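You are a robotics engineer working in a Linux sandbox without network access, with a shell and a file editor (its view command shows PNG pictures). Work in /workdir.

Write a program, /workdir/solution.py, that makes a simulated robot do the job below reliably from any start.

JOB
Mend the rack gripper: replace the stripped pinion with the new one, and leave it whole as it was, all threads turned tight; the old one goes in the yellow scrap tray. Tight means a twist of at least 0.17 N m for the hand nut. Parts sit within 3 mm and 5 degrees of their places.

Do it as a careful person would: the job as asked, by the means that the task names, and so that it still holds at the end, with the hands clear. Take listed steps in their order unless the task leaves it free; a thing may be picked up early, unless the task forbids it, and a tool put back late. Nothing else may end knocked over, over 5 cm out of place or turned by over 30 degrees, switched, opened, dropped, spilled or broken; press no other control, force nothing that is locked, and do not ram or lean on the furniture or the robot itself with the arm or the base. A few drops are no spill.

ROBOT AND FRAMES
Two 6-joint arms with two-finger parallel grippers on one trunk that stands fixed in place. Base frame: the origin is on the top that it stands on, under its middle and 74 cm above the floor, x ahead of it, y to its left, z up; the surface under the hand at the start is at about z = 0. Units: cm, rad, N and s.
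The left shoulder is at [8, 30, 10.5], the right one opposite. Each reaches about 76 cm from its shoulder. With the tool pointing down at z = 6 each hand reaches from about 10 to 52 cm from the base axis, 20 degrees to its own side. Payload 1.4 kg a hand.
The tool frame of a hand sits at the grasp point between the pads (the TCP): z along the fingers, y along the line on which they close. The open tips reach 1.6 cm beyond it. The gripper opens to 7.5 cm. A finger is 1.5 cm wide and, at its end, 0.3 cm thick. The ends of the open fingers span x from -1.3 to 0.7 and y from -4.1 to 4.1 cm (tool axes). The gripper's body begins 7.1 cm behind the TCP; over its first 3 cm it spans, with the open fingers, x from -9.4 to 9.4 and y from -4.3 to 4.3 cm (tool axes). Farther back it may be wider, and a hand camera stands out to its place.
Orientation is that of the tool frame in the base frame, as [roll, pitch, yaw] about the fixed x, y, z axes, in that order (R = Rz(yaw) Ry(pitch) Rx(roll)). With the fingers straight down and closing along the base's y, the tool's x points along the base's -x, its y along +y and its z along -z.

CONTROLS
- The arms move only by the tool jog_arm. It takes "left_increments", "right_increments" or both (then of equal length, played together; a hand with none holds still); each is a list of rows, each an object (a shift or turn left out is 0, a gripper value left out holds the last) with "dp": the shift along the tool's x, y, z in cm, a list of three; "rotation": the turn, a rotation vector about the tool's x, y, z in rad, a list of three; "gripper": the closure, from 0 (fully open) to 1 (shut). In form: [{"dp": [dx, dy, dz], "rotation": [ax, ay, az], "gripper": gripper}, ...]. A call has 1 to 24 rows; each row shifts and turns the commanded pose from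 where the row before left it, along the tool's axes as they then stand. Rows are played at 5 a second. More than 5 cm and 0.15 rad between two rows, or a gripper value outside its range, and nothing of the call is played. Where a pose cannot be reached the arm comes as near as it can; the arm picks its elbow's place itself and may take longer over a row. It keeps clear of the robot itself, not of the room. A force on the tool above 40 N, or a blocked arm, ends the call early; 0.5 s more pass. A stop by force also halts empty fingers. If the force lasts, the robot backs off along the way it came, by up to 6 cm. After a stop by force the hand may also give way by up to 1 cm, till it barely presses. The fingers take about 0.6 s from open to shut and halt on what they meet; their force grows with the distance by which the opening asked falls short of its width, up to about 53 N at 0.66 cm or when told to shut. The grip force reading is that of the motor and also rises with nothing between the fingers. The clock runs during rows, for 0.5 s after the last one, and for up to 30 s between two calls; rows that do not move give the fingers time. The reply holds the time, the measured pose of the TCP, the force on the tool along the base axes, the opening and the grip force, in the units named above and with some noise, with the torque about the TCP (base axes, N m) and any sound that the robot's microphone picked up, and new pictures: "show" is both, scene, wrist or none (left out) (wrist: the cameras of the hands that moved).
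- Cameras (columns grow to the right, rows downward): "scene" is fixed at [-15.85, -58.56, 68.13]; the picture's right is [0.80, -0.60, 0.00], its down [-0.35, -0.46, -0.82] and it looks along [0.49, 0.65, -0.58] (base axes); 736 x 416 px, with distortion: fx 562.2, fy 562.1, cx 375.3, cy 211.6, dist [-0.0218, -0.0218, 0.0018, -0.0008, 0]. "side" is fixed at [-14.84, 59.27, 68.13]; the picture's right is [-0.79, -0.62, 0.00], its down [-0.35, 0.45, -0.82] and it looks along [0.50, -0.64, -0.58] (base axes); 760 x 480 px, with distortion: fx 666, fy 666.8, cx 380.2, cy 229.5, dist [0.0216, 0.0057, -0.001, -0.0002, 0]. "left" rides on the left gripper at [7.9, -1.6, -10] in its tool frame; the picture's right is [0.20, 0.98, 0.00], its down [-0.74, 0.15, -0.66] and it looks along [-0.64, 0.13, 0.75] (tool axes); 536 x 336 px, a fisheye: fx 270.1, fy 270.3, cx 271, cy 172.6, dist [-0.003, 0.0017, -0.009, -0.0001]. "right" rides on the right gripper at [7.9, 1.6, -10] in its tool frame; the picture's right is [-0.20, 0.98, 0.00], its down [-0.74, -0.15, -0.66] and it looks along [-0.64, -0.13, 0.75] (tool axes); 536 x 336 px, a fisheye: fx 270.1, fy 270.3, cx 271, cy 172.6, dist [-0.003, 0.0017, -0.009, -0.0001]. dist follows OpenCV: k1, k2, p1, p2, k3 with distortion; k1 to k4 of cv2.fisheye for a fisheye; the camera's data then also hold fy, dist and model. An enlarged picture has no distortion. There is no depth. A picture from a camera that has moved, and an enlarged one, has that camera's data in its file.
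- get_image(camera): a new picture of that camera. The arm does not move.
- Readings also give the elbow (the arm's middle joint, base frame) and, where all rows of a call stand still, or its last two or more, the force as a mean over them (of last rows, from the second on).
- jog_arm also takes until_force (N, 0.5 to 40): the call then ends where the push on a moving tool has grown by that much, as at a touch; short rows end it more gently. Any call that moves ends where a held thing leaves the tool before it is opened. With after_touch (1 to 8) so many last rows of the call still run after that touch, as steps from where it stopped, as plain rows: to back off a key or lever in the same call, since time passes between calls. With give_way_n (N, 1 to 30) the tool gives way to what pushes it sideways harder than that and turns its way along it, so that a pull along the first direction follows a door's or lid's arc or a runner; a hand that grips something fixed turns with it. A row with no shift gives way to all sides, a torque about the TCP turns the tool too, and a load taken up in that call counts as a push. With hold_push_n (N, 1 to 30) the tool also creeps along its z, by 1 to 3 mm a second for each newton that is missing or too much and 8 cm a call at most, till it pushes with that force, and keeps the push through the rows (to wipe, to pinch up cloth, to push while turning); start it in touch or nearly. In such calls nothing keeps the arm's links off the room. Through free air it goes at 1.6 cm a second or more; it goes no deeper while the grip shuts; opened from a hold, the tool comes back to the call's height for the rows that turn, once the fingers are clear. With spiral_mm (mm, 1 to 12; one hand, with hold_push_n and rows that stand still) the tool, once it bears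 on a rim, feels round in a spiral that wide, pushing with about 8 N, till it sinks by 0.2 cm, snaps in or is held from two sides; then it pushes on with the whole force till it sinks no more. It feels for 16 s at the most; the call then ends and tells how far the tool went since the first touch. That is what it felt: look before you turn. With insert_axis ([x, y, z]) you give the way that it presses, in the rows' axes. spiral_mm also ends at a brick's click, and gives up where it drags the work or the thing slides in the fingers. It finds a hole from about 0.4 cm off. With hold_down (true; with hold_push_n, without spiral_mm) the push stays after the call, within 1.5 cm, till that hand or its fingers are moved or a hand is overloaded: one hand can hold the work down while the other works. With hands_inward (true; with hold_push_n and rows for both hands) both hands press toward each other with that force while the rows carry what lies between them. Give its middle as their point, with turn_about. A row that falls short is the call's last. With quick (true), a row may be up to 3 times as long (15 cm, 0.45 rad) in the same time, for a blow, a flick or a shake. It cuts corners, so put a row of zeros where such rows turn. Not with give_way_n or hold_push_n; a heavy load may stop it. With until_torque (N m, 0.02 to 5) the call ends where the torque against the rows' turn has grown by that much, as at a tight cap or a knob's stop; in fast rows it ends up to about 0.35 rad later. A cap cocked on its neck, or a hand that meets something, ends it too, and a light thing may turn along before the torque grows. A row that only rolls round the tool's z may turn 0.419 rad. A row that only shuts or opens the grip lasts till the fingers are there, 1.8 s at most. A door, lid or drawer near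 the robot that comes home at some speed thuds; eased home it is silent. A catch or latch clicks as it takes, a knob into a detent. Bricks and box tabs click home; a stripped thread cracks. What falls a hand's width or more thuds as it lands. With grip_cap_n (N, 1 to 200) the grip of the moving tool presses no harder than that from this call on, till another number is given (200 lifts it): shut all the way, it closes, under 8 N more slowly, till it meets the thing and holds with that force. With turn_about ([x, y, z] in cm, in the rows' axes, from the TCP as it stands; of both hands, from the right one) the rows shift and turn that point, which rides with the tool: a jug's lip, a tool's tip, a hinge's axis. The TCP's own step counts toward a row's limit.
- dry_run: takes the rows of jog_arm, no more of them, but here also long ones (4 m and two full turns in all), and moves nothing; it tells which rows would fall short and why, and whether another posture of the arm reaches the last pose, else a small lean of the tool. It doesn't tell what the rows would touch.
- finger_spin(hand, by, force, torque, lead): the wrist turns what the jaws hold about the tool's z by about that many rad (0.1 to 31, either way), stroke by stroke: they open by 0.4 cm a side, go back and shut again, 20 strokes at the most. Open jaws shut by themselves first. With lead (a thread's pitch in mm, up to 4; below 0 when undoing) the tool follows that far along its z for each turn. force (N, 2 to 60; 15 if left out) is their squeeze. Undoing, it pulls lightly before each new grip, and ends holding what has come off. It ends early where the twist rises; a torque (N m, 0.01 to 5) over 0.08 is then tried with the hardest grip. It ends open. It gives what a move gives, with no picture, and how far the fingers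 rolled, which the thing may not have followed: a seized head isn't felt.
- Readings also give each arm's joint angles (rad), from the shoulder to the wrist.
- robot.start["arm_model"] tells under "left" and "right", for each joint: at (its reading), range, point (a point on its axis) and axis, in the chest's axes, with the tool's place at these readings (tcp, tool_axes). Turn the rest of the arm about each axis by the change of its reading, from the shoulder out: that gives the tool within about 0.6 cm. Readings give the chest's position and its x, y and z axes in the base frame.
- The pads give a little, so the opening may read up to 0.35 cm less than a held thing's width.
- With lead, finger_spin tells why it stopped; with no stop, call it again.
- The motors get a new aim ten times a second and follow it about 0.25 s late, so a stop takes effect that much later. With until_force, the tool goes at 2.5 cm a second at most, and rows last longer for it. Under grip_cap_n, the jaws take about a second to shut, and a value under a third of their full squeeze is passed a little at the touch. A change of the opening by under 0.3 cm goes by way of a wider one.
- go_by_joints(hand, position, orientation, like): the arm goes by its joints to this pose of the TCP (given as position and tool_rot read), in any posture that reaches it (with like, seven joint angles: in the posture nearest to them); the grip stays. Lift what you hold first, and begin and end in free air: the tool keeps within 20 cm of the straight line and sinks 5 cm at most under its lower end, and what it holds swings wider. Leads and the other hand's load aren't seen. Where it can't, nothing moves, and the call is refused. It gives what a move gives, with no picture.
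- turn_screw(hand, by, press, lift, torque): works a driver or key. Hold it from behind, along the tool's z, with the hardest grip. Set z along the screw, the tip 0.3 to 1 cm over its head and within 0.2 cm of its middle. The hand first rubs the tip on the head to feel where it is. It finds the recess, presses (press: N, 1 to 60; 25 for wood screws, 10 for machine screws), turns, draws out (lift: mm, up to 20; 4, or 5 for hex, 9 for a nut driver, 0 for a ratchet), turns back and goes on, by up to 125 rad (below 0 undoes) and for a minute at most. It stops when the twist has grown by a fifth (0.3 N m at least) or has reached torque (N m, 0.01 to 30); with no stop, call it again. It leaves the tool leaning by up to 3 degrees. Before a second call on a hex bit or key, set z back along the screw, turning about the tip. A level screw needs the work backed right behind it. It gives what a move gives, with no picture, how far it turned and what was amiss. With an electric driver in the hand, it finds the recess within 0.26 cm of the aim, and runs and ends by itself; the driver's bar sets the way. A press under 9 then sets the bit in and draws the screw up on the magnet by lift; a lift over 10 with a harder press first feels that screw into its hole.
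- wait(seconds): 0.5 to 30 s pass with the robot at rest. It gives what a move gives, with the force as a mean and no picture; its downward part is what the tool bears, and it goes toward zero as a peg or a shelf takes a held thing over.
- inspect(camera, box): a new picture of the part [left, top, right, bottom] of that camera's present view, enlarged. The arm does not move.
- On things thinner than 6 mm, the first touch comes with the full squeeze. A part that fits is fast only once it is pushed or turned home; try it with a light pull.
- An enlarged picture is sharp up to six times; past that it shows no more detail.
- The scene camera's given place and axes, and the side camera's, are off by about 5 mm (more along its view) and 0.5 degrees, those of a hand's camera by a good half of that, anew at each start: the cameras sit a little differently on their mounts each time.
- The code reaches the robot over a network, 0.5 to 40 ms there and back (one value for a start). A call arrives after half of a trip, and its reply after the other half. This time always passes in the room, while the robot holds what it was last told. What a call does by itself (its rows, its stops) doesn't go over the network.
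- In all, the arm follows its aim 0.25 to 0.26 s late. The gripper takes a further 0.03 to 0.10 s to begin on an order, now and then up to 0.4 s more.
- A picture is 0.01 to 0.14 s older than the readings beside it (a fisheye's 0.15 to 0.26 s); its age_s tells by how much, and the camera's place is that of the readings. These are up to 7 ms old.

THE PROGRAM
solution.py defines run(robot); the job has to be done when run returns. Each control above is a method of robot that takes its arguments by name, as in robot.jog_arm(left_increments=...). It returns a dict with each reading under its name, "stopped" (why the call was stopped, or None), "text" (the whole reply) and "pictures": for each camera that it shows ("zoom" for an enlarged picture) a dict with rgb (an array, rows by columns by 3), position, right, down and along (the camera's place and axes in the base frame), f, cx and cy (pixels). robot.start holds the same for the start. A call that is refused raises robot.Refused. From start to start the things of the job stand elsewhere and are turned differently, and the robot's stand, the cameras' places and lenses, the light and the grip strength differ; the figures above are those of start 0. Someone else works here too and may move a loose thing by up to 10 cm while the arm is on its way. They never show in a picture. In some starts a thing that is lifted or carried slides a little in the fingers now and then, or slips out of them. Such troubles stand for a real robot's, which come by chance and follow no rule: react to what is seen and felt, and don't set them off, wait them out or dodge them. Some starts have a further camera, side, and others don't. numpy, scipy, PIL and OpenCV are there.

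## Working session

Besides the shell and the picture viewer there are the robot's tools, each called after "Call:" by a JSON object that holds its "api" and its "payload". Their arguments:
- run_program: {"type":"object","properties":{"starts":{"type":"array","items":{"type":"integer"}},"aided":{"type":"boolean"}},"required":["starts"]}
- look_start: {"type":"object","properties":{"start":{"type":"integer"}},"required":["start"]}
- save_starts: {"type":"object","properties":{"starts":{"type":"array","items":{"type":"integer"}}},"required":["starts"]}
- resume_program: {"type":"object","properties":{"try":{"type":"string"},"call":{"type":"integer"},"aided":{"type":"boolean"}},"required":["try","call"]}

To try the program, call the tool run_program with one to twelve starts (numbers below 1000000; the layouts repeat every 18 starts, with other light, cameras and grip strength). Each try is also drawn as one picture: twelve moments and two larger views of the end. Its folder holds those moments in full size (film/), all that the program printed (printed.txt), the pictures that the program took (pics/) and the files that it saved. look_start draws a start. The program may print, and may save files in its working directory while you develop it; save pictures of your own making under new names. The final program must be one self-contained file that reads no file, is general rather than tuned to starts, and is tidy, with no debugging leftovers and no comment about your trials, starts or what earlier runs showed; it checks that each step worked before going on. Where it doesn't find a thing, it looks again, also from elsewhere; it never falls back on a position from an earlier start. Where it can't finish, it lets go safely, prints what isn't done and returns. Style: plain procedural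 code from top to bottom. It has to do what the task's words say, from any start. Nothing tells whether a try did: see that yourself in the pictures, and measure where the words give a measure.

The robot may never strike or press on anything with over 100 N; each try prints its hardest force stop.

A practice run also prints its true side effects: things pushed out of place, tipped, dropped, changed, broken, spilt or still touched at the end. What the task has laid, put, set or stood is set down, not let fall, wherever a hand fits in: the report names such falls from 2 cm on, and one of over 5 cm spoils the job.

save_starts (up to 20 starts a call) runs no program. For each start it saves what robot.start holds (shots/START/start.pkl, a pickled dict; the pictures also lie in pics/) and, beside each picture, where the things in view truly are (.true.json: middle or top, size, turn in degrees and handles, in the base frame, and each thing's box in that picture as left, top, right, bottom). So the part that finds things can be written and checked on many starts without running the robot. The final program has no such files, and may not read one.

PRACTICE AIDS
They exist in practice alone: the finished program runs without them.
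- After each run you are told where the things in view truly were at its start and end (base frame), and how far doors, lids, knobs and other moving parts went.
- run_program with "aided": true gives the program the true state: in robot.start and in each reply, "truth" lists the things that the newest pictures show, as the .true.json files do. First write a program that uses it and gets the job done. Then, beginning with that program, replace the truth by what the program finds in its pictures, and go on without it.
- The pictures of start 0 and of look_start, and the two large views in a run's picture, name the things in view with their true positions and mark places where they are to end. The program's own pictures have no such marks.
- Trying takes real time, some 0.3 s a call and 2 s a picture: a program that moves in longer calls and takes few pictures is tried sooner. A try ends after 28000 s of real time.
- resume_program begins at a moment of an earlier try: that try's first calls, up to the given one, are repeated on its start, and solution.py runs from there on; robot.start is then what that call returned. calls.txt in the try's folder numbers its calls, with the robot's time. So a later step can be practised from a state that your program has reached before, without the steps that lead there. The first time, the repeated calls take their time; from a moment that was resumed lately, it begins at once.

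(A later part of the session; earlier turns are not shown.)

```bash
cd /workdir/dev && cat p8_handling.py
```

```text
# ---------------------------------------------------------------- handling parts

def grasp_for(room, arm, part, pose, need=0.4, square=True):
    """The best tool pose for taking a part at this pose; None if the arm has none.

    A grasp that need not be square may lean against the part's axis; on the cover it may also be off the middle, and
    aslant across its width.
    """
    cover, depth = part["colour"] == "tinted", (part["height"] - part["grip"]) / 2
    yaws = (0, np.pi) if cover else YAWS + np.arctan2(pose[2, 1], pose[2, 0] + 1e-6)
    fingers, bottom = hand_points(part["gape"]), carry(pose, part["outline"])[:, 2].min()
    pitches = [0] if square else np.arange(-20, 20) * np.pi / 20
    slants = product((0, -1.3, 1.3, -2.6, 2.6), (0, -0.2, 0.2, -0.38, 0.38)) if cover and not square else [(0, 0)]
    choices = []
    for yaw, pitch, (along, roll) in product(yaws, pitches, slants):
        T = pose @ downward([0, 0, part["grip"] + depth], yaw) @ frame([along, 0, 0], turn([0, pitch, 0]))
        T = T @ frame(rotation=turn([roll, 0, 0])) @ frame([0, 0, depth - TIP + abs(roll) * part["width"] / 2])
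        sunk = max(bottom + 0.1 - carry(T, fingers)[:, 2].min(), 0)
        if np.pi - lean(T) < MOST_LEAN and sunk < depth + 0.1:
            cost = 6 * (abs(pitch) + abs(roll)) + 0.4 * abs(along) + 4 * sunk + 2 * abs(T[2, 1])
            choices.append((cost, raised(T, sunk)))
    return best_pose(room, arm, choices, part, need)


def can_serve(room, arm, part, pose, need):
    """Tells whether the arm can take the part at this pose, and bring it there if it holds it now."""
    with suppress(Trouble):
        if arm["held"] is part:
            placing_for(room, arm, pose)
        return grasp_for(room, arm, part, pose, need) is not None
    return False


def free_spot(room, part, arms):
    """A bare place near the housing where each of the arms can set the part down and take it again."""
    H = room["housing"]
    spare = CELL * cv2.distanceTransform(((ground(room, [part]) == 0) & room["bare"]).astype(np.uint8), cv2.DIST_L2, 5)
    spare -= part["radius"]
    costs = length(GRID - H[:2, 3] + [5, 0]) + 15 * np.maximum(2.6 - spare, 0) + 3 * np.maximum(12 - GRID[..., 0], 0)
    for other in room["parts"]:
        if other["colour"] == "white" and other is not part:
            costs += 3 * np.maximum(part["radius"] + 8 - length(GRID - other["pose"][:2, 3]), 0)
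    for arm in arms:
        radii = length(GRID - arm["pivots"][0, :2])
        costs += 3 * np.maximum(radii - 34, 0) + 3 * np.maximum(19 - radii, 0)
    for need in (1.6, 0.4):
        left = np.where(spare > 1.2, costs, np.inf)
        for _ in range(15):
            cell = GRID[np.unravel_index(left.argmin(), left.shape)]
            pose = upright([*cell, 0], heading(H))
            if left.min() < np.inf and all(can_serve(room, arm, part, pose, need) for arm in arms):
                return pose
            left[length(GRID - cell) < 3] = np.inf
    raise Trouble(f"there is no free place for the {part['name']}")


def approach_housing(robot, room, arm, T):
    """Before the hand comes down to T among the housing's parts, see from above that it still stands there."""
    if T is not None and at_housing(room, T[:3, 3]) and length(meant_pose(arm)[:2, 3] - T[:2, 3]) > 5:
        travel(robot, room, arm, raised(T, max(12.8 - T[2, 3], 0)))
        take_bearings(robot, room, arm, 1.5)


def hover_over(robot, room, arm, part, choose):
    """Bring the open fingers exactly over a part; choose gives the grasp. Returns it, or None if the part is gone."""
    open_clear(robot, room, arm, part["gape"])
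    approach_housing(robot, room, arm, choose())
    grasp = choose()
    for attempt in range(7):
        if grasp is None:
            return None
        before, rough = part["pose"], attempt == 0 and not part["seated"]
        clearance = max(1.6 if part["colour"] == "tinted" else 0.7, 2.2 * rough)
        hover = grasp @ frame([0, 0, carry(inverse(grasp), part_points(part))[:, 2].min() - TIP - clearance])
        arrive(robot, room, arm, hover)
        if at_housing(room, part["pose"][:3, 3]):
            take_bearings(robot, room, arm)
        if not part["seated"] and not sight_part(robot, room, arm["hand"], part, 2.5 if rough else 0.5):
            part["lost"] = True
            return None
        move = part["pose"] @ inverse(before)
        if part["colour"] != "tinted":
            axis = np.cross(before[:3, 2], part["pose"][:3, 2])
            move = frame(part["pose"][:3, 3], turn(axis)) @ frame(-before[:3, 3])
        miss = difference(move @ hover, true_pose(arm))
        alike = before[:3, 2] @ part["pose"][:3, 2] > 0.99
        settled = length(miss[:2]) < 0.1 + 0.03 * attempt and abs(miss[2]) < 0.3 + 0.04 * attempt
        if alike and settled and abs(miss[5]) < 0.025 + 0.005 * attempt and not rough:
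            return move @ grasp
        grasp = move @ grasp if attempt and alike and length(miss[:3]) < 1 else choose()
    raise Trouble(f"the hand does not settle over the {part['name']}")


def pick_up(robot, room, arm, part, need, square):
    """Grip a part and lift it clear, unless it is not found where it was or cannot be reached after all."""
    make_ready(robot, room, arm)
    grasp = hover_over(robot, room, arm, part, lambda: grasp_for(room, arm, part, part["pose"], need, square))
    if grasp is None:
        return
    glide(robot, arm, grasp)
    if held_up(arm) > 0.55:
        for other in room["parts"]:
            other["lost"] |= other is part or not other["seated"] and length(other["pose"][:2, 3] - grasp[:2, 3]) < 7
        raise Trouble(f"the fingers met something on their way down to the {part['name']}")
    part["squeezed"] = part["width"] - 0.7
    set_opening(robot, arm, part["squeezed"])
    if not -0.25 < arm["opening"] - part["width"] < 0.45:
        part["lost"] = True
        raise Trouble(f"the fingers have no proper hold of the {part['name']}")
    hold = inverse(true_pose(arm)) @ part["pose"]
    aside = carry(hold, [0, 0, (part["grip"] + part["height"]) / 2])[1]
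    arm.update(held=part, hold=frame([0, -aside, 0]) @ hold)
    part["seated"] = False
    lowest = part_points(part)[:, 2].min()
    shift_up(robot, arm, max(STUD_TOP + 0.7 - lowest, 0.8) if at_housing(room, part["pose"][:3, 3]) else 0.8)


def held_square(arm):
    return np.pi - lean(arm["hold"]) < 0.15 and abs(arm["hold"][0, 3]) < 0.8


def stance(arm):
    """The frame under the held part, in the tool's, that is level when the hand holds it as upright as it can."""
    hold = arm["hold"]
    axis = np.cross([0, 0, -1], hold[:3, 2])
    R = turn(-max(np.pi - lean(hold) - MOST_LEAN, 0) * axis / (length(axis) + 1e-9)) @ hold[:3, :3]
    points = carry(hold, arm["held"]["outline"]) @ R
    lowest = min(points[:, 2].min(), (hand_points(arm["opening"]) @ R)[:, 2].min())
    return frame(R @ [*points[:, :2].mean(0), lowest], R)


def let_go(robot, arm):
    part = arm["held"]
    shift_up(robot, arm, np.clip(held_up(arm) - 0.05, 0, 1))
    if not part["seated"]:
        part["pose"] = true_pose(arm) @ arm["hold"]
    arm["held"] = None
    set_opening(robot, arm, part["gape"])
    shift_up(robot, arm, max(part_points(part)[:, 2].max() + 0.8 + TIP - meant_pose(arm)[2, 3], 0), 0.8)


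def placing_for(room, arm, goal, yaws=YAWS, need=0.4):
    below = inverse(stance(arm))
    tool = best_pose(room, arm, [(0, goal @ upright([0, 0, 0], yaw) @ below) for yaw in yaws], arm["held"], need)
    if tool is None:
        raise Trouble(f"the {arm['hand']} hand cannot bring the {arm['held']['name']} to its place")
    return tool


def touch_down(robot, arm, depth):
    """Go down in steps till the hand no longer follows; tells whether that happened within this depth."""
    for _ in range(int(depth / 0.5)):
        before = held_up(arm)
        shift_up(robot, arm, -0.5, 0.3)
        if held_up(arm) > max(before + 0.23, 0.35):
            return True
    return False


def set_down(robot, room, arm, goal):
    """Lower the held part till it stands at goal, let it go and see how it lies."""
    part = arm["held"]
    travel(robot, room, arm, raised(placing_for(room, arm, goal), 2.6))
    check_hold(robot, room, arm)
    tool = raised(placing_for(room, arm, goal), 2.6)
    if length(difference(tool, meant_pose(arm))[3:]) > 0.1:
        travel(robot, room, arm, tool)
    shift_up(robot, arm, -0.6, 0.3)
    if not touch_down(robot, arm, 6) or (true_pose(arm) @ stance(arm))[2, 3] > goal[2, 3] + 3.2:
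        room["bare"] &= length(GRID - goal[:2, 3]) > part["radius"]
        raise Trouble(f"the {part['name']} does not come to stand where it should")
    let_go(robot, arm)
    if lean(part["pose"]) < 0.6:
        part["pose"] = upright([*part["pose"][:2, 3], part_points(part)[:, 2].min()], heading(part["pose"]))
    part["lost"] = not sight_part(robot, room, arm["hand"], part, 0.8)


def take(robot, room, part, wanted):
    """Get the part squarely into the wanted arm's hand; if need be, by way of the table and the other arm."""
    arms = sorted(room["arms"].values(), key=lambda arm: arm is not wanted)
    for _ in range(8):
        if part["lost"]:
            find_part(robot, room, part)
        kinds = [(-3, True)] if part["seated"] else [(0.4, True), (0.4, False), (0, False), (-3, False)]
        ways = sorted(product(kinds, arms), key=lambda way: refusals(way[1], part["pose"], [12, 12, 30, 9, 9, 9]) > 1)
        able = ((arm, *kind) for kind, arm in ways if grasp_for(room, arm, part, part["pose"], *kind) is not None)
        arm, need, square = next(able, (None, 0, False))
        if arm is None:
            part["lost"] = True
            raise Trouble(f"neither hand can get at the {part['name']}")
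        pick_up(robot, room, arm, part, need, square)
        if arm["held"]:
            if arm is wanted and held_square(arm):
                return
            set_down(robot, room, arm, free_spot(room, part, [arm, wanted]))
    raise Trouble(f"the {part['name']} cannot be picked up")


def press_home(robot, arm, tool, entries):
    """Lower the held part to the tool pose, pausing where it has entered by a little; tells whether it got there."""
    for height in entries:
        glide(robot, arm, raised(tool, height - 0.55), 0.25)
        if held_up(arm) > 0.35:
            return False
    glide(robot, arm, raised(tool, -0.3), 0.3)
    return true_pose(arm)[2, 3] < tool[2, 3] + 0.25


def seat(robot, room, arm, place, entries):
    """Put the held part on its pin or studs, at this place in the housing; its foot meets them at the entries."""
    part, entries = arm["held"], np.subtract(entries, place[2, 3])
    yaws = (0, np.pi) if part["colour"] == "tinted" else YAWS
    approach_housing(robot, room, arm, placing_for(room, arm, room["housing"] @ place, yaws, -3))
    for k, nudge in enumerate(np.r_[np.zeros((1, 6)), circle(0, 0, 0, -0.11, 4), circle(0, 0, 0, 0.17, 5)][:, :3]):
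        aimed = place @ upright(nudge, 0.04 * wrap(k, 3) * (part["colour"] == "white"))
        for attempt in range(5):
            tool = placing_for(room, arm, room["housing"] @ aimed, yaws, -3)
            arrive(robot, room, arm, raised(tool, entries[0] + 0.5))
            take_bearings(robot, room, arm)
            if not (check_hold(robot, room, arm) and held_square(arm)):
                raise Trouble(f"the {part['name']} does not lie right in the fingers")
            tool = placing_for(room, arm, room["housing"] @ aimed, yaws, -3)
            miss = difference(raised(tool, entries[0] + 0.5), true_pose(arm))
            if length(miss[:2]) < 0.06 + 0.015 * attempt and length(miss[3:]) < 0.02 + 0.005 * attempt:
                break
        if press_home(robot, arm, tool, entries):
            part.update(pose=room["housing"] @ place, seated=True)
            return
        glide(robot, arm, raised(tool, entries[0] + 0.7))
    raise Trouble(f"the {part['name']} does not go into its place")


def confirm_seat(robot, room, arm, part):
    correct_aim(arm, 0.8)
    part["lost"] = True
    take_bearings(robot, room, arm)
    part["lost"] = not sight_part(robot, room, arm["hand"], part, 0.5)
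    if part["lost"] or not part["seated"]:
        raise Trouble(f"the {part['name']} does not sit in its place")


def push_rack(robot, room, arm, side, shift, miss):
    """Shut the jaws loosely around the place where a rack's finger belongs, which slides it there."""
    def goal():
        poses = [room["housing"] @ downward([0, side * (FINGER_Y + shift), 8.9 + TIP], yaw) for yaw in (0, np.pi)]
        return min(poses, key=lambda T: abs(wrap(heading(T) - polar(arm, T[:3, 3])[1])))

    gape = 2.6 + 2 * abs(miss)
    open_clear(robot, room, arm, gape)
    for _ in range(2):
        arrive(robot, room, arm, raised(goal(), 1.7))
        take_bearings(robot, room, arm)
    glide(robot, arm, goal())
    if held_up(arm) < 0.55:
        for opening in (1.9, 1.45, gape):
            set_opening(robot, arm, opening)
    shift_up(robot, arm, 2.2, 0.8)


# ---------------------------------------------------------------- threads

def stroke_ends(arm, place):
    """The yaws between which the hand can turn about this place in one stroke."""
    yaws = polar(arm, place)[1] + np.arange(-2.3, 2.31, 0.08)
    stops = np.flatnonzero([True] + [joints_for(arm, downward(place, yaw), 0.05) is None for yaw in yaws] + [True])
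    widest = np.diff(stops).argmax()
    if stops[widest + 1] - stops[widest] < 8:
        raise Trouble(f"the {arm['hand']} hand cannot turn at the stud")
    return yaws[stops[widest]], yaws[stops[widest + 1] - 2]


def hand_yaw(arm):
    here = meant_pose(arm)
    return polar(arm, here[:3, 3])[1] + wrap(heading(here) - polar(arm, here[:3, 3])[1])


def stroke(robot, arm, place, yaw, opening=None, lift=0.0, **options):
    """Set the fingers, then turn, higher by lift, about the upright line through the place; ends there at this yaw."""
    here, first = meant_pose(arm), hand_yaw(arm)
    shares = np.cumsum(np.r_[0.35, np.ones(int(abs(yaw - first) / 0.36)), 0.35])
    poses = [downward(here[:3, 3] + share * (place - here[:3, 3]), first + share * (yaw - first))
             for share in shares / shares[-1]]
    if lift:
        poses = [raised(pose, lift) for pose in [here, here] + poses + poses[-1:]] + poses[-1:]
    return play(robot, arm, [leaning_joints(arm, pose) for pose in poses], opening, **options)


def turn_back(robot, arm, nut, yaw):
    """Let go of the nut and turn to this yaw, with the fingertips above the pinion's hub."""
    stroke(robot, arm, nut_grasp(nut), yaw, nut["gape"], 0.7)
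    correct_aim(arm, 0.5)


def nut_grasp(nut):
    return nut["pose"][:3, 3] + [0, 0, nut["grip"] + TIP]


def comes_off(robot, arm):
    """Pull lightly on the nut; tells whether it follows."""
    before = true_pose(arm)[2, 3]
    for least in (0.08, 0.45):
        shift_up(robot, arm, 0.55, 0.3)
        if true_pose(arm)[2, 3] - before < least:
            return False
    return True


def get_to_nut(robot, room, arm, nut):
    """Lower the open fingers around a nut on its stud; returns the ends of a stroke."""
    make_ready(robot, room, arm)
    ends = stroke_ends(arm, nut_grasp(nut) + [0, 0, 1.5])
    yaw = np.clip(heading(room["housing"]), ends[0] + 0.2, ends[1] - 0.2)
    glide(robot, arm, hover_over(robot, room, arm, nut, lambda: downward(nut_grasp(nut), yaw)), 0.5)
    if held_up(arm) > 0.55:
        raise Trouble(f"the fingers met something on their way down to the {nut['name']}")
    return ends


def unscrew(robot, room, arm, nut):
    """Turn a nut off its stud; ends holding it above the stud."""
    first, last = get_to_nut(robot, room, arm, nut)
    top = DECK + 0.8 + THREAD_LENGTH
    for _ in range(int(60 / (last - first))):
        turn_back(robot, arm, nut, first)
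        nut["pose"] = raised(nut["pose"], min(THREAD_LEAD * (last - first), top - nut["pose"][2, 3]))
        nut["squeezed"] = nut["width"] - 0.7
        stroke(robot, arm, nut_grasp(nut), last, nut["squeezed"])
        if arm["opening"] < nut["width"] - 0.3:
            raise Trouble(f"the fingers have no proper hold of the {nut['name']}")
        if nut["pose"][2, 3] > top - 0.05:
            hold = inverse(true_pose(arm)) @ upright([*true_pose(arm)[:2, 3], nut["pose"][2, 3]])
            if comes_off(robot, arm):
                arm.update(held=nut, hold=hold)
                nut["seated"] = False
                return shift_up(robot, arm, 0.5)
    raise Trouble(f"the {nut['name']} does not come off")


def tighten(robot, arm, nut, first):
    """Turn on in small steps; tells whether the twist on the nut has risen well above what counts as tight."""
    if hand_yaw(arm) < first + 0.8:
        turn_back(robot, arm, nut, first + 1.2)
        set_opening(robot, arm, 0)
    twists, tight = [0], False
    while len(twists) < 10 and not tight:
        twists.append(stroke(robot, arm, nut_grasp(nut), hand_yaw(arm) - 0.08)[arm["hand"] + "_moment"][2])
        tight = twists[-1] > 0.33 or min(twists[-2:]) > 0.28
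    play(robot, arm, [0.7 * arm["joints"] + 0.3 * arm["meant"]])
    return tight


def screw_on(robot, arm, nut):
    """Turn a nut down its stud till it is tight; the fingers are around it."""
    first, last = stroke_ends(arm, nut_grasp(nut) + [0, 0, 1.5])
    for _ in range(int(70 / (last - first))):
        begin = hand_yaw(arm)
        reply = stroke(robot, arm, nut_grasp(nut) - [0, 0, 0.1], first, nut["width"] - 0.7, until_torque=0.15)
        if arm["opening"] < nut["width"] - 0.3:
            raise Trouble(f"the fingers have no proper hold of the {nut['name']}")
        nut["pose"] = raised(nut["pose"], max(THREAD_LEAD * (hand_yaw(arm) - begin), DECK + 0.8 - nut["pose"][2, 3]))
        if reply["stopped"] and tighten(robot, arm, nut, first):
            return
        turn_back(robot, arm, nut, last)
    raise Trouble(f"the {nut['name']} does not get tight")
```

```bash
cd /workdir/dev && cat p0_head.py p7_finding.py p9_job.py
```

```text
"""Replace the stripped pinion of the rack gripper.

Lengths are in cm. A pose is a 4 x 4 matrix in the base frame. The housing's origin is on the table under its pin,
with x along the studs; a loose part's origin is the middle of its foot.
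"""
from contextlib import suppress
from itertools import islice, product

import cv2
import numpy as np
from scipy.ndimage import gaussian_filter1d, maximum_filter1d
from scipy.optimize import least_squares
from scipy.spatial import ConvexHull
from scipy.spatial.transform import Rotation

TIP = 1.6
JOINTS = [0, 1, 3, 4, 5, 6]
FRICTION = np.array([0.004, 0.01, 0.005, 0.006, 0.007, 0.007])

FLOOR, DECK, PIN_TOP, STUD_TOP, RACK_TOP = 4.1, 5.15, 5.6, 7.2, 9.9
STUD_X, FINGER_Y = 3.3, 5.67
TEETH, TOOTH_PITCH, PITCH_RADIUS = 14, 0.2 * np.pi, 1.4
THREAD_LEAD, THREAD_LENGTH = 0.1 / (2 * np.pi), 0.6
MOST_LEAN, GOOD_FIT = 0.63, 0.45

YAWS = np.arange(TEETH) * 2 * np.pi / TEETH
CELL = 0.4
GRID = np.stack(np.meshgrid(np.arange(-14, 58, CELL), np.arange(-58, 58, CELL), indexing="ij"), -1)


class Trouble(Exception):
    """A step did not work; it may be tried again."""


class NoWay(Trouble):
    """A move cannot be planned; nothing has moved."""


class Unseen(Trouble):
    """A thing was looked for from everywhere, in vain."""


# ---------------------------------------------------------------- finding things

def fixed_pictures(robot, room):
    return [(camera, view(robot, room, camera)) for camera in room["cameras"] if camera not in room["arms"]]


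def pictures_from_everywhere(robot, room, near):
    """Yields cameras, their pictures and, for a hand's, the place that it looks at: ever more places around near."""
    for x, y, swerve in ((0, 0, 0), (0, 0, 0.4), (0, 13, 0), (0, -13, 0), (-13, 0, 0), (8, 0, 0),
                         (0, 30, 0), (0, -30, 0), (-18, 20, 0), (-18, -20, 0), (0, 0, -0.4)):
        if not swerve:
            yield from ((camera, picture, None) for camera, picture in fixed_pictures(robot, room))
        place = np.array([near[0] + x, near[1] + y, 0])
        arm = min(room["arms"].values(), key=lambda arm: polar(arm, place)[0] - 8 * arm["calibrated"])
        make_ready(robot, room, arm)
        try:
            go_to_look(robot, room, arm, place, swerve)
        except NoWay:
            continue
        if arm["held"] is None:
            open_clear(robot, room, arm, 7.5)
        yield arm["hand"], view(robot, room, arm["hand"]), place


def find_housing(robot, room):
    before = room["housing"]
    for camera, picture, _ in pictures_from_everywhere(robot, room, before[:2, 3]):
        for score, pose in spot(picture, "red")[:2]:
            if score > 0.1:
                note_housing(room, upright(pose[:3, 3], heading(before) + wrap(heading(pose) - heading(before), np.pi)))
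                _, T, quality = fit_housing(robot, room, camera, 2)
                if quality > 0.4:
                    room["housing lost"] = False
                    middle = at_height(picture["pose"][:3, 3], carry(T, [0, 0, DECK]), DECK)
                    return note_housing(room, upright(middle, heading(T)))
                note_housing(room, before)
    raise Unseen("the gripper is nowhere to be seen")


def find_tray(robot, room):
    for _, picture, _ in pictures_from_everywhere(robot, room, room["housing"][:2, 3]):
        radius, pose = spot_tray(picture)
        if radius > 3.2:
            room["tray"] = pose
            return
    raise Unseen("the yellow tray is nowhere to be seen")


def recognise(robot, room, camera, picture, part):
    """Try the places in this picture where the part may stand alone; notes it if one of them bears a closer look."""
    for score, pose in spot(picture, part["colour"]):
        trial = dict(part, pose=pose)
        if score > 0.25 and sight_part(robot, room, camera, trial, 1.2):
            lowest = part_points(trial)[:, 2].min()
            if lean(trial["pose"]) < 0.25 and abs(lowest) < 3.5:
                return note_pose(room, part, raised(trial["pose"], -lowest))
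    return False


def find_part(robot, room, part):
    for camera, picture, place in pictures_from_everywhere(robot, room, part["pose"][:2, 3]):
        if recognise(robot, room, camera, picture, part):
            return
        if place is None:
            continue
        if at_housing(room, place, 3):
            take_bearings(robot, room, room["arms"][camera], 1.5)
            trial = dict(part, pose=room["housing"] @ part["place"])
            if sight_part(robot, room, camera, trial, 1) and note_pose(room, part, trial["pose"]):
                return
        heights, eye = ground(room), picture["pose"][:3, 3]
        for score, pose in spot(picture, part["colour"], place):
            likely = score > 0.2 and heights[tuple(cell_index(pose[:3, 3]))] < RACK_TOP + 0.1
            if likely and search_for(robot, room, camera, part, eye, raised(pose, 1)[:3, 3]):
                return
    raise Unseen(f"the {part['name']} is nowhere to be seen")


def lies_in_tray(robot, room, arm, part):
    """Tells whether the hand's camera sees the tray's yellow all around the part."""
    picture, ring = view(robot, room, arm["hand"]), np.abs(length(GRID - part["pose"][:2, 3]) - 2.5) < 0.5
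    return plan_view(picture, "yellow", 1)[ring].mean() > 2 * plan_view(picture, "table", 1)[ring].mean() + 0.15


def keep_track(robot, room):
    """Note it if someone has moved the tray or the new pinion."""
    for camera, picture in fixed_pictures(robot, room):
        radius, pose = spot_tray(picture)
        if radius > 4.2 and length(pose[:2, 3] - room["tray"][:2, 3]) > 3:
            room["tray"] = pose
        for part in room["parts"]:
            if part["colour"] == "white" and not part["seated"]:
                score, pose = spot(picture, "white")[0]
                if score > 0.75 and length(pose[:2, 3] - part["pose"][:2, 3]) > 3:
                    recognise(robot, room, camera, picture, part)


def make_ready(robot, room, arm):
    for other in room["arms"].values():
        if not other["mounted"]:
            calibrate_camera(robot, room, other)
        elif other is not arm:
            withdraw(robot, room, other)
    if not arm["calibrated"] and not room["housing lost"]:
        calibrate_arm(robot, room, arm, not any(other["calibrated"] for other in room["arms"].values()))


# ---------------------------------------------------------------- the job

def new_room(start):
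    """What is known of the room; until the housing is seen, it is supposed to stand between the arms."""
    arms = {hand: new_arm(start, hand) for hand in ("left", "right")}
    H = frame(sum(rest_pose(arm)[:3, 3] for arm in arms.values()) * [0.5, 0.5, 0])
    parts = [dict(new_part(name, colour, (x, 0, z)), pose=H @ frame([x, 0, z])) for name, colour, x, z in (
        ("near nut", "blue", -STUD_X, DECK + 0.8), ("far nut", "blue", STUD_X, DECK + 0.8),
        ("cover", "tinted", 0, DECK), ("stripped pinion", "brown", 0, FLOOR), ("new pinion", "white", 0, FLOOR))]
    parts[-1]["lost"] = True
    return {"arms": arms, "housing": H, "housing lost": True, "racks": [0.0, 0.0], "tray": None, "parts": parts,
            "cameras": {name: dict(picture, pose=camera_pose(picture), green=table_colour(picture))
                        for name, picture in start["pictures"].items()},
            "bare": np.zeros(GRID.shape[:2], bool)}


def worker(room):
    return min(room["arms"].values(), key=lambda arm: polar(arm, room["housing"][:3, 3])[0] - 2 * arm["calibrated"])


def look_at_racks(robot, room, arm):
    make_ready(robot, room, arm)
    travel(robot, room, arm, over_housing(room, arm))
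    open_clear(robot, room, arm, 7.5)
    measure_racks(room, take_bearings(robot, room, arm, 1.5))


def survey(robot, room):
    """Calibrate the hand that will work on the housing, and note where the racks stand."""
    arm = worker(room)
    look_at_racks(robot, room, arm)
    view(robot, room, arm["hand"])
    room["rack places"] = list(room["racks"])


def square_racks(robot, room):
    """Slide the racks back if they have crept from where they stood."""
    arm = worker(room)
    for tries in range(6):
        look_at_racks(robot, room, arm)
        misses = np.subtract(room["racks"], room["rack places"])
        k = np.abs(misses).argmax()
        if max(abs(misses[k]), abs(misses[0] - misses[1])) < 0.16 + 0.015 * tries:
            return
        push_rack(robot, room, arm, (1, -1)[k], room["rack places"][k], misses[k])
    raise Trouble("the racks do not go back to their places")


def take_off(robot, room, part):
    """Take a nut or the cover off the housing and set it down on the table."""
    arm = worker(room)
    keep_track(robot, room)
    place = free_spot(room, part, [arm])
    if part["seated"] and part["colour"] == "blue":
        unscrew(robot, room, arm, part)
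    else:
        take(robot, room, part, arm)
    set_down(robot, room, arm, place)


def scrap(robot, room, part):
    keep_track(robot, room)
    arm = worker(room)
    if polar(arm, room["tray"][:3, 3])[0] > 43:
        arm = min(room["arms"].values(), key=lambda arm: polar(arm, room["tray"][:3, 3])[0])
    if length(part["pose"][:2, 3] - room["tray"][:2, 3]) < 9:
        make_ready(robot, room, arm)
        go_to_look(robot, room, arm, part["pose"][:3, 3])
        if lies_in_tray(robot, room, arm, part):
            return
    take(robot, room, part, arm)
    for least in (4.4, 4, 3.4):
        travel(robot, room, arm, raised(placing_for(room, arm, room["tray"]), 7))
        radius, pose = spot_tray(view(robot, room, arm["hand"]))
        if radius < 1.5:
            break
        room["tray"] = pose
        if radius > least:
            set_down(robot, room, arm, pose)
            if part["lost"] or not lies_in_tray(robot, room, arm, part):
                raise Trouble(f"the {part['name']} is not seen in the tray")
            return
    room["tray"] = None
    raise Trouble("the tray is not where it was")


def fit_in(robot, room, part):
    """Put the new pinion on its pin, in mesh with the racks, or the cover on its studs."""
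    if part["seated"]:
        return
    arm = worker(room)
    if part["colour"] == "white":
        square_racks(robot, room)
    take(robot, room, part, arm)
    if part["colour"] == "tinted":
        seat(robot, room, arm, part["place"], (STUD_TOP, FLOOR + 2.4))
    else:
        meshing = upright([0, 0, 0], np.mean(room["racks"]) / PITCH_RADIUS)
        seat(robot, room, arm, part["place"] @ meshing, (PIN_TOP, DECK))
    let_go(robot, arm)
    confirm_seat(robot, room, arm, part)


def fit_nut(robot, room, nut):
    arm = worker(room)
    if nut["seated"]:
        get_to_nut(robot, room, arm, nut)
    else:
        take(robot, room, nut, arm)
        seat(robot, room, arm, raised(nut["place"], THREAD_LENGTH), [STUD_TOP])
        arm["held"] = None
    screw_on(robot, arm, nut)
    set_opening(robot, arm, nut["gape"])
    shift_up(robot, arm, 2.5, 0.8)
    confirm_seat(robot, room, arm, nut)
    if nut["pose"][2, 3] > nut["place"][2, 3] + 0.35:
        unscrew(robot, room, arm, nut)
        raise Trouble(f"the {nut['name']} got tight before it reached the cover")


def free_hands(robot, room):
    """Lift the hands straight up from whatever they are at, and set down what they hold."""
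    for arm in room["arms"].values():
        if arm["held"] is None and arm["opening"] < 6:
            set_opening(robot, arm, min(arm["opening"] + 0.8, 6.25))
        if meant_pose(arm)[2, 3] < 12.5:
            with suppress(NoWay):
                shift_up(robot, arm, 13 - meant_pose(arm)[2, 3], 1)
                correct_aim(arm, 0.7)
    for arm in room["arms"].values():
        if arm["held"]:
            set_down(robot, room, arm, free_spot(room, arm["held"], [arm]))


def find_things(robot, room):
    if room["housing lost"]:
        find_housing(robot, room)
    if room["tray"] is None:
        find_tray(robot, room)
    for part in room["parts"]:
        if part["lost"]:
            find_part(robot, room, part)


def clear_hands(robot, room):
    for arm in room["arms"].values():
        withdraw(robot, room, arm)


def attempt(robot, room, step, *arguments):
    """Do a step, and after trouble do it again with free hands; tells whether it was done."""
    troubles = []
    while len(troubles) < 10 and troubles.count(Unseen) < 2:
        try:
            if troubles:
                free_hands(robot, room)
            if step not in (free_hands, clear_hands):
                find_things(robot, room)
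            step(robot, room, *arguments)
            return True
        except (Trouble, robot.Refused) as trouble:
            print("Trouble:", trouble)
            troubles.append(type(trouble))
    return False


def run(robot):
    room = new_room(robot.start)
    near, far, cover, old, new = room["parts"]
    steps = [("look the gripper over", survey), ("take off the near nut", take_off, near),
             ("take off the far nut", take_off, far), ("take off the cover", take_off, cover),
             ("scrap the stripped pinion", scrap, old), ("fit the new pinion", fit_in, new),
             ("fit the cover", fit_in, cover), ("screw on the far nut", fit_nut, far),
             ("screw on the near nut", fit_nut, near), ("leave the racks as they were", square_racks)]
    while steps and attempt(robot, room, *steps[0][1:]):
        steps.pop(0)
    if steps:
        attempt(robot, room, free_hands)
    if not attempt(robot, room, clear_hands):
        steps.append(("take the hands away",))
    print("Not done: " + ", ".join(step[0] for step in steps) if steps else "Done.")
```

```bash
cd /workdir/dev && cat p6_looking.py; cat drive_log.py; cat ed.py; ls ../runs | tail -5
```

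```text
# ---------------------------------------------------------------- looking

def view(robot, room, camera, points=None):
    """A new picture; with points, one that is enlarged to take them in. Its screens are solids that hide things."""
    picture = dict(room["cameras"][camera], screens=[])
    arm = room["arms"].get(camera)
    if arm:
        tool = true_pose(arm)
        picture.update(pose=tool @ arm["mount"], screens=placed(tool, finger_shape(arm["opening"]))[1])
    if points is None:
        picture["rgb"] = robot.get_image(camera=camera)["pictures"][camera]["rgb"]
        if not arm or arm["calibrated"]:
            room["bare"] |= cv2.erode(plan_view(picture, "table", 0), np.ones((3, 3), np.uint8)) > 0.9
        return picture
    size, pixels = np.array(picture["rgb"].shape[1::-1]), project(picture, points)
    low = np.clip(pixels.min(0), 0, size - 24)
    box = [int(v) for v in (*low, *np.clip(pixels.max(0), low + 24, size))]
    zoom = robot.inspect(camera=camera, box=box)["pictures"]["zoom"]
    zoom = {key: zoom[key] for key in ("rgb", "f", "cx", "cy")}
    return prepared(dict(zoom, **{key: picture[key] for key in ("pose", "screens", "green")}), points.mean(0), 75)


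def around(points, margin):
    return (points[:, None] + block((-margin, margin), (-margin, margin), [0])).reshape(-1, 3)


def rack_pose(side, shift):
    return upright([0, side * shift, 0], (side < 0) * np.pi)


def housing_shape(room):
    """The body, the racks' fingers and the parts that are known to sit in their places."""
    racks = [placed(rack_pose(side, shift), rack_shape(teeth=False)) for side, shift in zip((1, -1), room["racks"])]
    parts = [placed(inverse(room["housing"]) @ part["pose"], hub_shape() if 0 < part["period"] < 1 else part["shape"])
             for part in room["parts"] if part["seated"] and not part["lost"]]
    return joined([body_shape()] + racks + parts)


def fit_housing(robot, room, camera, span):
    """An enlarged picture of the housing, where it seems to stand in it, and the fit's quality."""
    H = room["housing"]
    picture = view(robot, room, camera, around(carry(H, block((-4.5, 4.5), (-7, 7), (4, 8))), 0.6 * span))
    arm, guesses = room["arms"].get(camera), [H]
    if arm and arm["held"]:
        picture["screens"] += placed(true_pose(arm) @ arm["hold"], arm["held"]["shape"])[1]
    if span > 1:
        guesses = [H @ upright([0, 0, z], yaw) for z in span * np.linspace(-0.6, 0.6, 5) for yaw in (-0.09, 0, 0.09)]
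    return picture, *find_shape(picture, guesses, housing_shape(room), span, [1.5, 1.5, 1.5, 0.06, 0.06, 0.1], 8)


def note_housing(room, pose):
    """The housing stands level on the table at this pose, with the parts that sit on it."""
    pose = upright([*pose[:2, 3], 0], heading(pose))
    for part in room["parts"]:
        if part["seated"]:
            part["pose"] = pose @ inverse(room["housing"]) @ part["pose"]
    room["housing"] = pose


def take_bearings(robot, room, arm, span=0.6):
    """Tell from a picture of the housing where the hand truly is, or that the housing has moved; returns it."""
    fits = [fit_housing(robot, room, arm["hand"], span)]
    if fits[0][2] < 0.55:
        fits.append(fit_housing(robot, room, arm["hand"], 3))
    picture, T, quality = max(fits, key=lambda fit: fit[2])
    if quality < GOOD_FIT:
        room["housing lost"] = True
        raise Trouble(f"the {arm['hand']} hand's camera does not make out the housing")
    change = difference(T, room["housing"])
    if length(change[:2]) > 2 or abs(change[5]) > 0.08:
        note_housing(room, T)
    mend = room["housing"] @ inverse(T)
    arm["offsets"] += np.linalg.solve(forward(arm, arm["joints"] + arm["offsets"])[1],
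                                      difference(mend @ true_pose(arm), true_pose(arm)))
    return dict(picture, pose=mend @ picture["pose"], screens=[carry(mend, s) for s in picture["screens"]])


def measure_racks(room, picture):
    """How far each rack's finger stands outward of the place in rack_shape."""
    edges, solids = housing_shape(room)
    picture = dict(picture, screens=picture["screens"] + [carry(room["housing"], s) for s in solids[:5] + solids[9:]])
    for k, side in enumerate((1, -1)):
        guesses = [room["housing"] @ rack_pose(side, shift) for shift in np.arange(-2, 0.9, 0.07)]
        T = best_guesses(picture, guesses, rack_shape(), 0)[0]
        T, quality = fit_shape(picture, T, rack_shape(), [0.02, 0.3, 0.01, 0.001, 0.001, 0.001], (4, 3, 2.5))
        if quality > 0.35:
            room["racks"][k] = side * (inverse(room["housing"]) @ T)[1, 3]


def calibrate_camera(robot, room, arm):
    """Find where the camera sits on the hand from the look of the open fingers."""
    edges = finger_shape(7.5)[0]
    for yaw in (0, 0.9, -0.9, 1.6, -1.6):
        glide(robot, arm, downward(rest_pose(arm)[:3, 3], yaw), 2.5)
        tool = true_pose(arm)
        picture = dict(view(robot, room, arm["hand"], carry(tool, block([0.7], (-4.6, 4.6), (2.5, -2)))), screens=[])
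        T, quality = find_shape(picture, [tool], (edges, []), 0.9, [0.4, 0.4, 0.4, 0.006, 0.006, 0.006])
        if quality > 0.75:
            arm.update(mount=inverse(T) @ picture["pose"], mounted=True)
            return
    raise Trouble(f"the {arm['hand']} hand's camera does not make out its fingers")


def calibrate_arm(robot, room, arm, first):
    """Fit the joints' offsets, and for the first arm the housing's place too, to several views of the housing."""
    H, views = room["housing"], []

    def misfit(x):
        housing = H @ upright([*x[:2], 0], x[2])
        seen = [difference(housing @ tool, forward(arm, joints + x[3:])[0]) for joints, tool in views]
        return np.r_[np.ravel(seen / np.repeat([0.08, 0.006], 3)), x[:3] / [1.3, 1.3, 0.08] * (1 if first else 1000),
                     x[3:] / 0.025]

    def add_view(span):
        _, T, quality = fit_housing(robot, room, arm["hand"], span)
        if quality > GOOD_FIT:
            views.append((arm["joints"], inverse(T) @ true_pose(arm)))
            x = least_squares(misfit, np.zeros(9)).x
            note_housing(room, H @ upright([*x[:2], 0], x[2]))
            arm["offsets"] = x[3:]

    for swerve in (0, 0.25, -0.25):
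        if not views:
            go_to_look(robot, room, arm, H[:3, 3], swerve)
            add_view(4)
    if not views:
        room["housing lost"] = True
        raise Trouble(f"the {arm['hand']} hand's camera does not make out the housing")
    for roll in (1.2, -1.2, 0) if first else ():
        arrive(robot, room, arm, over_housing(room, arm, roll))
        add_view(1.2)
    arm["calibrated"] = True


def fit_part(picture, guesses, part, span, tries=2):
    freedom = [1, 1, 1, 0.05, 0.05, 0.2 if part["period"] else 0.001]
    return find_shape(picture, guesses, part["shape"], span, freedom, tries)


def facing(picture, T):
    """The cosine of the angle at which the camera sees a flat thing's face."""
    ray = picture["pose"][:3, 3] - T[:3, 3]
    return abs(T[:3, 2] @ ray) / length(ray)


def masked(picture, part):
    return dict(picture, mask=colour_mask(picture, part["colour"]))


def credibility(room, picture, part, T):
    """How well the part's colour in a masked picture bears out this pose, from 0 to 1.

    The clear cover needs much of its face in view, tinted and outside the housing.
    """
    if part["colour"] == "tinted":
        face = np.r_[rectangle(4, 2.4, 0.4, 0.6), rectangle(2.3, 1.4, 0.4, 0.6)]
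        u, v = edge_pixels(picture, T, visible_edges(picture, T, (face, [])))[0].astype(int).T
        outside = (np.abs(carry(inverse(room["housing"]) @ T, face[:, :3])) > [4, 7.2, DECK - 0.6]).any(1).mean()
        shares = facing(picture, T) * len(u) / len(face) / 0.45, picture["mask"][v, u].sum() / (0.8 * len(u) + 1)
        return np.minimum(shares, 1).prod() * outside ** 3
    drawn = np.zeros(picture["mask"].shape, np.uint8)
    for solid in part["shape"][1]:
        cv2.fillConvexPoly(drawn, cv2.convexHull(project(picture, carry(T, solid)).astype(np.int32)), 1)
    size = int(0.5 * np.sqrt(drawn.sum())) + 1
    patch = picture["mask"] & cv2.dilate(drawn, np.ones((size, size), np.uint8))
    return min((drawn & patch).sum() / (0.8 * (drawn | patch).sum() + 1), 1) ** 0.6


def with_sides(picture, part, T):
    """A part's shape with the lines where its round sides turn away from the camera."""
    x, y, _ = carry(inverse(T), picture["pose"][:3, 3])
    aside = np.array([-y, x]) / np.hypot(x, y)
    lines = [segment((*radius * side * aside, low), (*radius * side * aside, high), 0.07)
             for radius, low, high in part["sides"] for side in (-1, 1)]
    return np.vstack([part["shape"][0], *lines]), part["shape"][1]


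def best_fit(room, picture, guesses, part, span):
    """The best fit of a part from many rough guesses, and its quality; ever fewer are tried on sharper pictures."""
    edges, solids = part["shape"]
    coarse, finer = (masked(prepared(picture, guesses[0][:3, 3], scale), part)
                     for scale in (24 / span, 110 / part["radius"]))
    starts = best_guesses(dict(coarse, screens=[]), guesses, (edges[::3], solids), span)[:400]
    fits = [(T, (1 - rank / 4000) * credibility(room, coarse, part, T)) for rank, T in enumerate(starts)]
    freedom = [1, 1, 1, 0.15, 0.15, 0.2 if part["period"] else 0.001]
    for sharper, count in ((finer, 30), (masked(picture, part), 8)):
        fits = [fit_shape(sharper, T, with_sides(picture, part, T), freedom, (8, 6, 5, 4, 3, 2.5))
                for T, _ in sorted(fits, key=lambda fit: -fit[1])[:count]]
        fits = [(T, quality * credibility(room, sharper, part, T)) for T, quality in fits]
    return max(fits, key=lambda fit: fit[1])


def refined(room, picture, part, best):
    """A fit that is only fair may have the tilt or the distance wrong, so better ones are sought around it."""
    for _ in range(2):
        T, quality = best
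        if 0.25 < quality < 0.75:
            ray = T[:3, 3] - picture["pose"][:3, 3]
            guesses = [displaced(T, np.r_[stretch * ray, tip]) for stretch in (-0.1, -0.04, 0, 0.04, 0.1)
                       for tip in block(*[np.linspace(-0.3, 0.3, 5)] * 2, (-0.1, 0, 0.1))]
            best = max(best, best_fit(room, picture, guesses, part, 0.25 * part["radius"]), key=lambda fit: fit[1])
    return best


def note_pose(room, part, T, quality=1.0):
    """Note where a part is seen, and whether that is its place in the housing; a nut may stand higher on its stud.

    Tells whether the sighting counts: a poor one does not, nor one in mid-air, nor one where a like part lies.
    """
    likes = [other for other in room["parts"]
             if other["name"] != part["name"] and other["period"] == part["period"] and not other["lost"]]
    grounded = -3.5 < carry(T, part["outline"])[:, 2].min() < (10.5 if at_housing(room, T[:3, 3], 2) else 3.5)
    if quality < GOOD_FIT or not grounded or any(length(T[:3, 3] - other["pose"][:3, 3]) < 1.8 for other in likes):
        return False
    if not askew(T):
        T = upright(T[:3, 3], heading(T))
    place = room["housing"] @ part["place"]
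    miss = difference(T, place)
    rise = np.clip(miss[2], 0, THREAD_LENGTH if part["colour"] == "blue" else 0)
    seated = not askew(T) and length(miss[:2]) < 0.45 and abs(miss[2] - rise) < 0.5
    if part["colour"] == "tinted":
        seated = seated and abs(wrap(heading(T) - heading(place), np.pi)) < 0.1
    part.update(pose=raised(place, rise) if seated else T, seated=seated, lost=False)
    return True


def view_among(robot, room, camera, points):
    """An enlarged picture in which the housing counts as a screen."""
    picture = view(robot, room, camera, points)
    return dict(picture, screens=picture["screens"] + [carry(room["housing"], s) for s in housing_shape(room)[1][:9]])


def sight_part(robot, room, camera, part, span):
    """Look closely at a part that should lie near its noted pose; tells whether it does, and notes how."""
    pose = part["pose"]
    picture = view_among(robot, room, camera, around(part_points(part), span + 0.2))
    guesses = [pose @ upright([0, 0, 0], yaw) for yaw in (np.linspace(-0.19, 0.19, 7) if part["period"] else [0])]
    if part["colour"] == "blue":
        guesses.append(pose @ frame([0, 0, part["height"]], turn([np.pi, 0, 0])))
    T, quality = fit_part(picture, guesses, part, span)
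    if part["colour"] == "tinted":
        quality *= credibility(room, masked(picture, part), part, T)
    if 0.1 < lean(pose) < 3:
        T, quality = refined(room, picture, part, (T, quality))
    return note_pose(room, part, T, quality)


def resting_turns(part):
    """Rotations in which a fallen part may have come to rest."""
    if part["colour"] == "tinted":
        tilts, ways, yaws = (0.25, 0.5, 0.8, 1.1), 8, np.arange(18) * np.pi / 18
    else:
        tilts, ways, yaws = (0.4, 1.2, 1.6, 2, 2.7), 20, np.unique(np.arange(3) * part["period"] / 3)
    tips = [(0, 0, 0)] + [(np.pi, 0, 0)] * (part["colour"] != "tinted")
    tips += [tilt * point for tilt in tilts for point in circle(0, 0, 0, 1, ways)[:, :3]]
    return [turn(tip) @ turn([0, 0, yaw]) for tip in tips for yaw in yaws]


def search_for(robot, room, camera, part, eye, place):
    """Look for a part that may lie anyhow, on the table or the housing, near the line of sight from eye to a place."""
    span, guesses = max(1.2, 0.7 * part["radius"]), []
    if at_housing(room, at_height(eye, place, 6), span):
        place = at_height(eye, place, 6)
    picture = view_among(robot, room, camera, around(place + block([0], [0], (-1, 1)), span + part["radius"]))
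    for R, level in product(resting_turns(part), (0, FLOOR, DECK, 6.2, STUD_TOP)):
        points = part["outline"] @ R.T
        T = frame(at_height(eye, place, level + points[:, 2].mean() - points[:, 2].min()) - points.mean(0), R)
        borne = level == 0 or at_housing(room, T[:3, 3], span)
        if borne and (part["colour"] != "tinted" or facing(picture, T) > 0.45):
            guesses.append(T)
    return note_pose(room, part, *refined(room, picture, part, best_fit(room, picture, guesses, part, span)))


def check_hold(robot, room, arm):
    """Measure how the part lies in the fingers."""
    part, tool = arm["held"], true_pose(arm)
    picture = view(robot, room, arm["hand"], around(carry(tool @ arm["hold"], part["outline"]), 0.4))
    T, quality = fit_part(picture, [tool @ arm["hold"]], part, 0.6)
    if quality < 0.62:
        guesses = [tool @ frame([0, 0, 1], turn([0, tilt, 0])) @ frame([0, 0, slide - 1]) @ arm["hold"]
                   for tilt in np.linspace(-0.6, 0.6, 9) for slide in (0, 0.4)]
        T, quality = fit_part(picture, guesses, part, 0.8, 6)
    if quality > GOOD_FIT:
        arm["hold"] = inverse(tool) @ T
    return quality > GOOD_FIT


import sys; sys.path.insert(0,'/workdir/dev')
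from log import *
def run(robot):
    try:sol.run(Spy(robot))
    except Exception:traceback.print_exc(file=sys.stdout)
def sub(p,*pairs):
    s=open('/workdir/dev/'+p).read()
    for a,b in pairs:
        assert s.count(a)==1,(p,a,s.count(a))
        s=s.replace(a,b)
    open('/workdir/dev/'+p,'w').write(s)
026_start108
026_start109
026_start110
026_start111
027_start111
```

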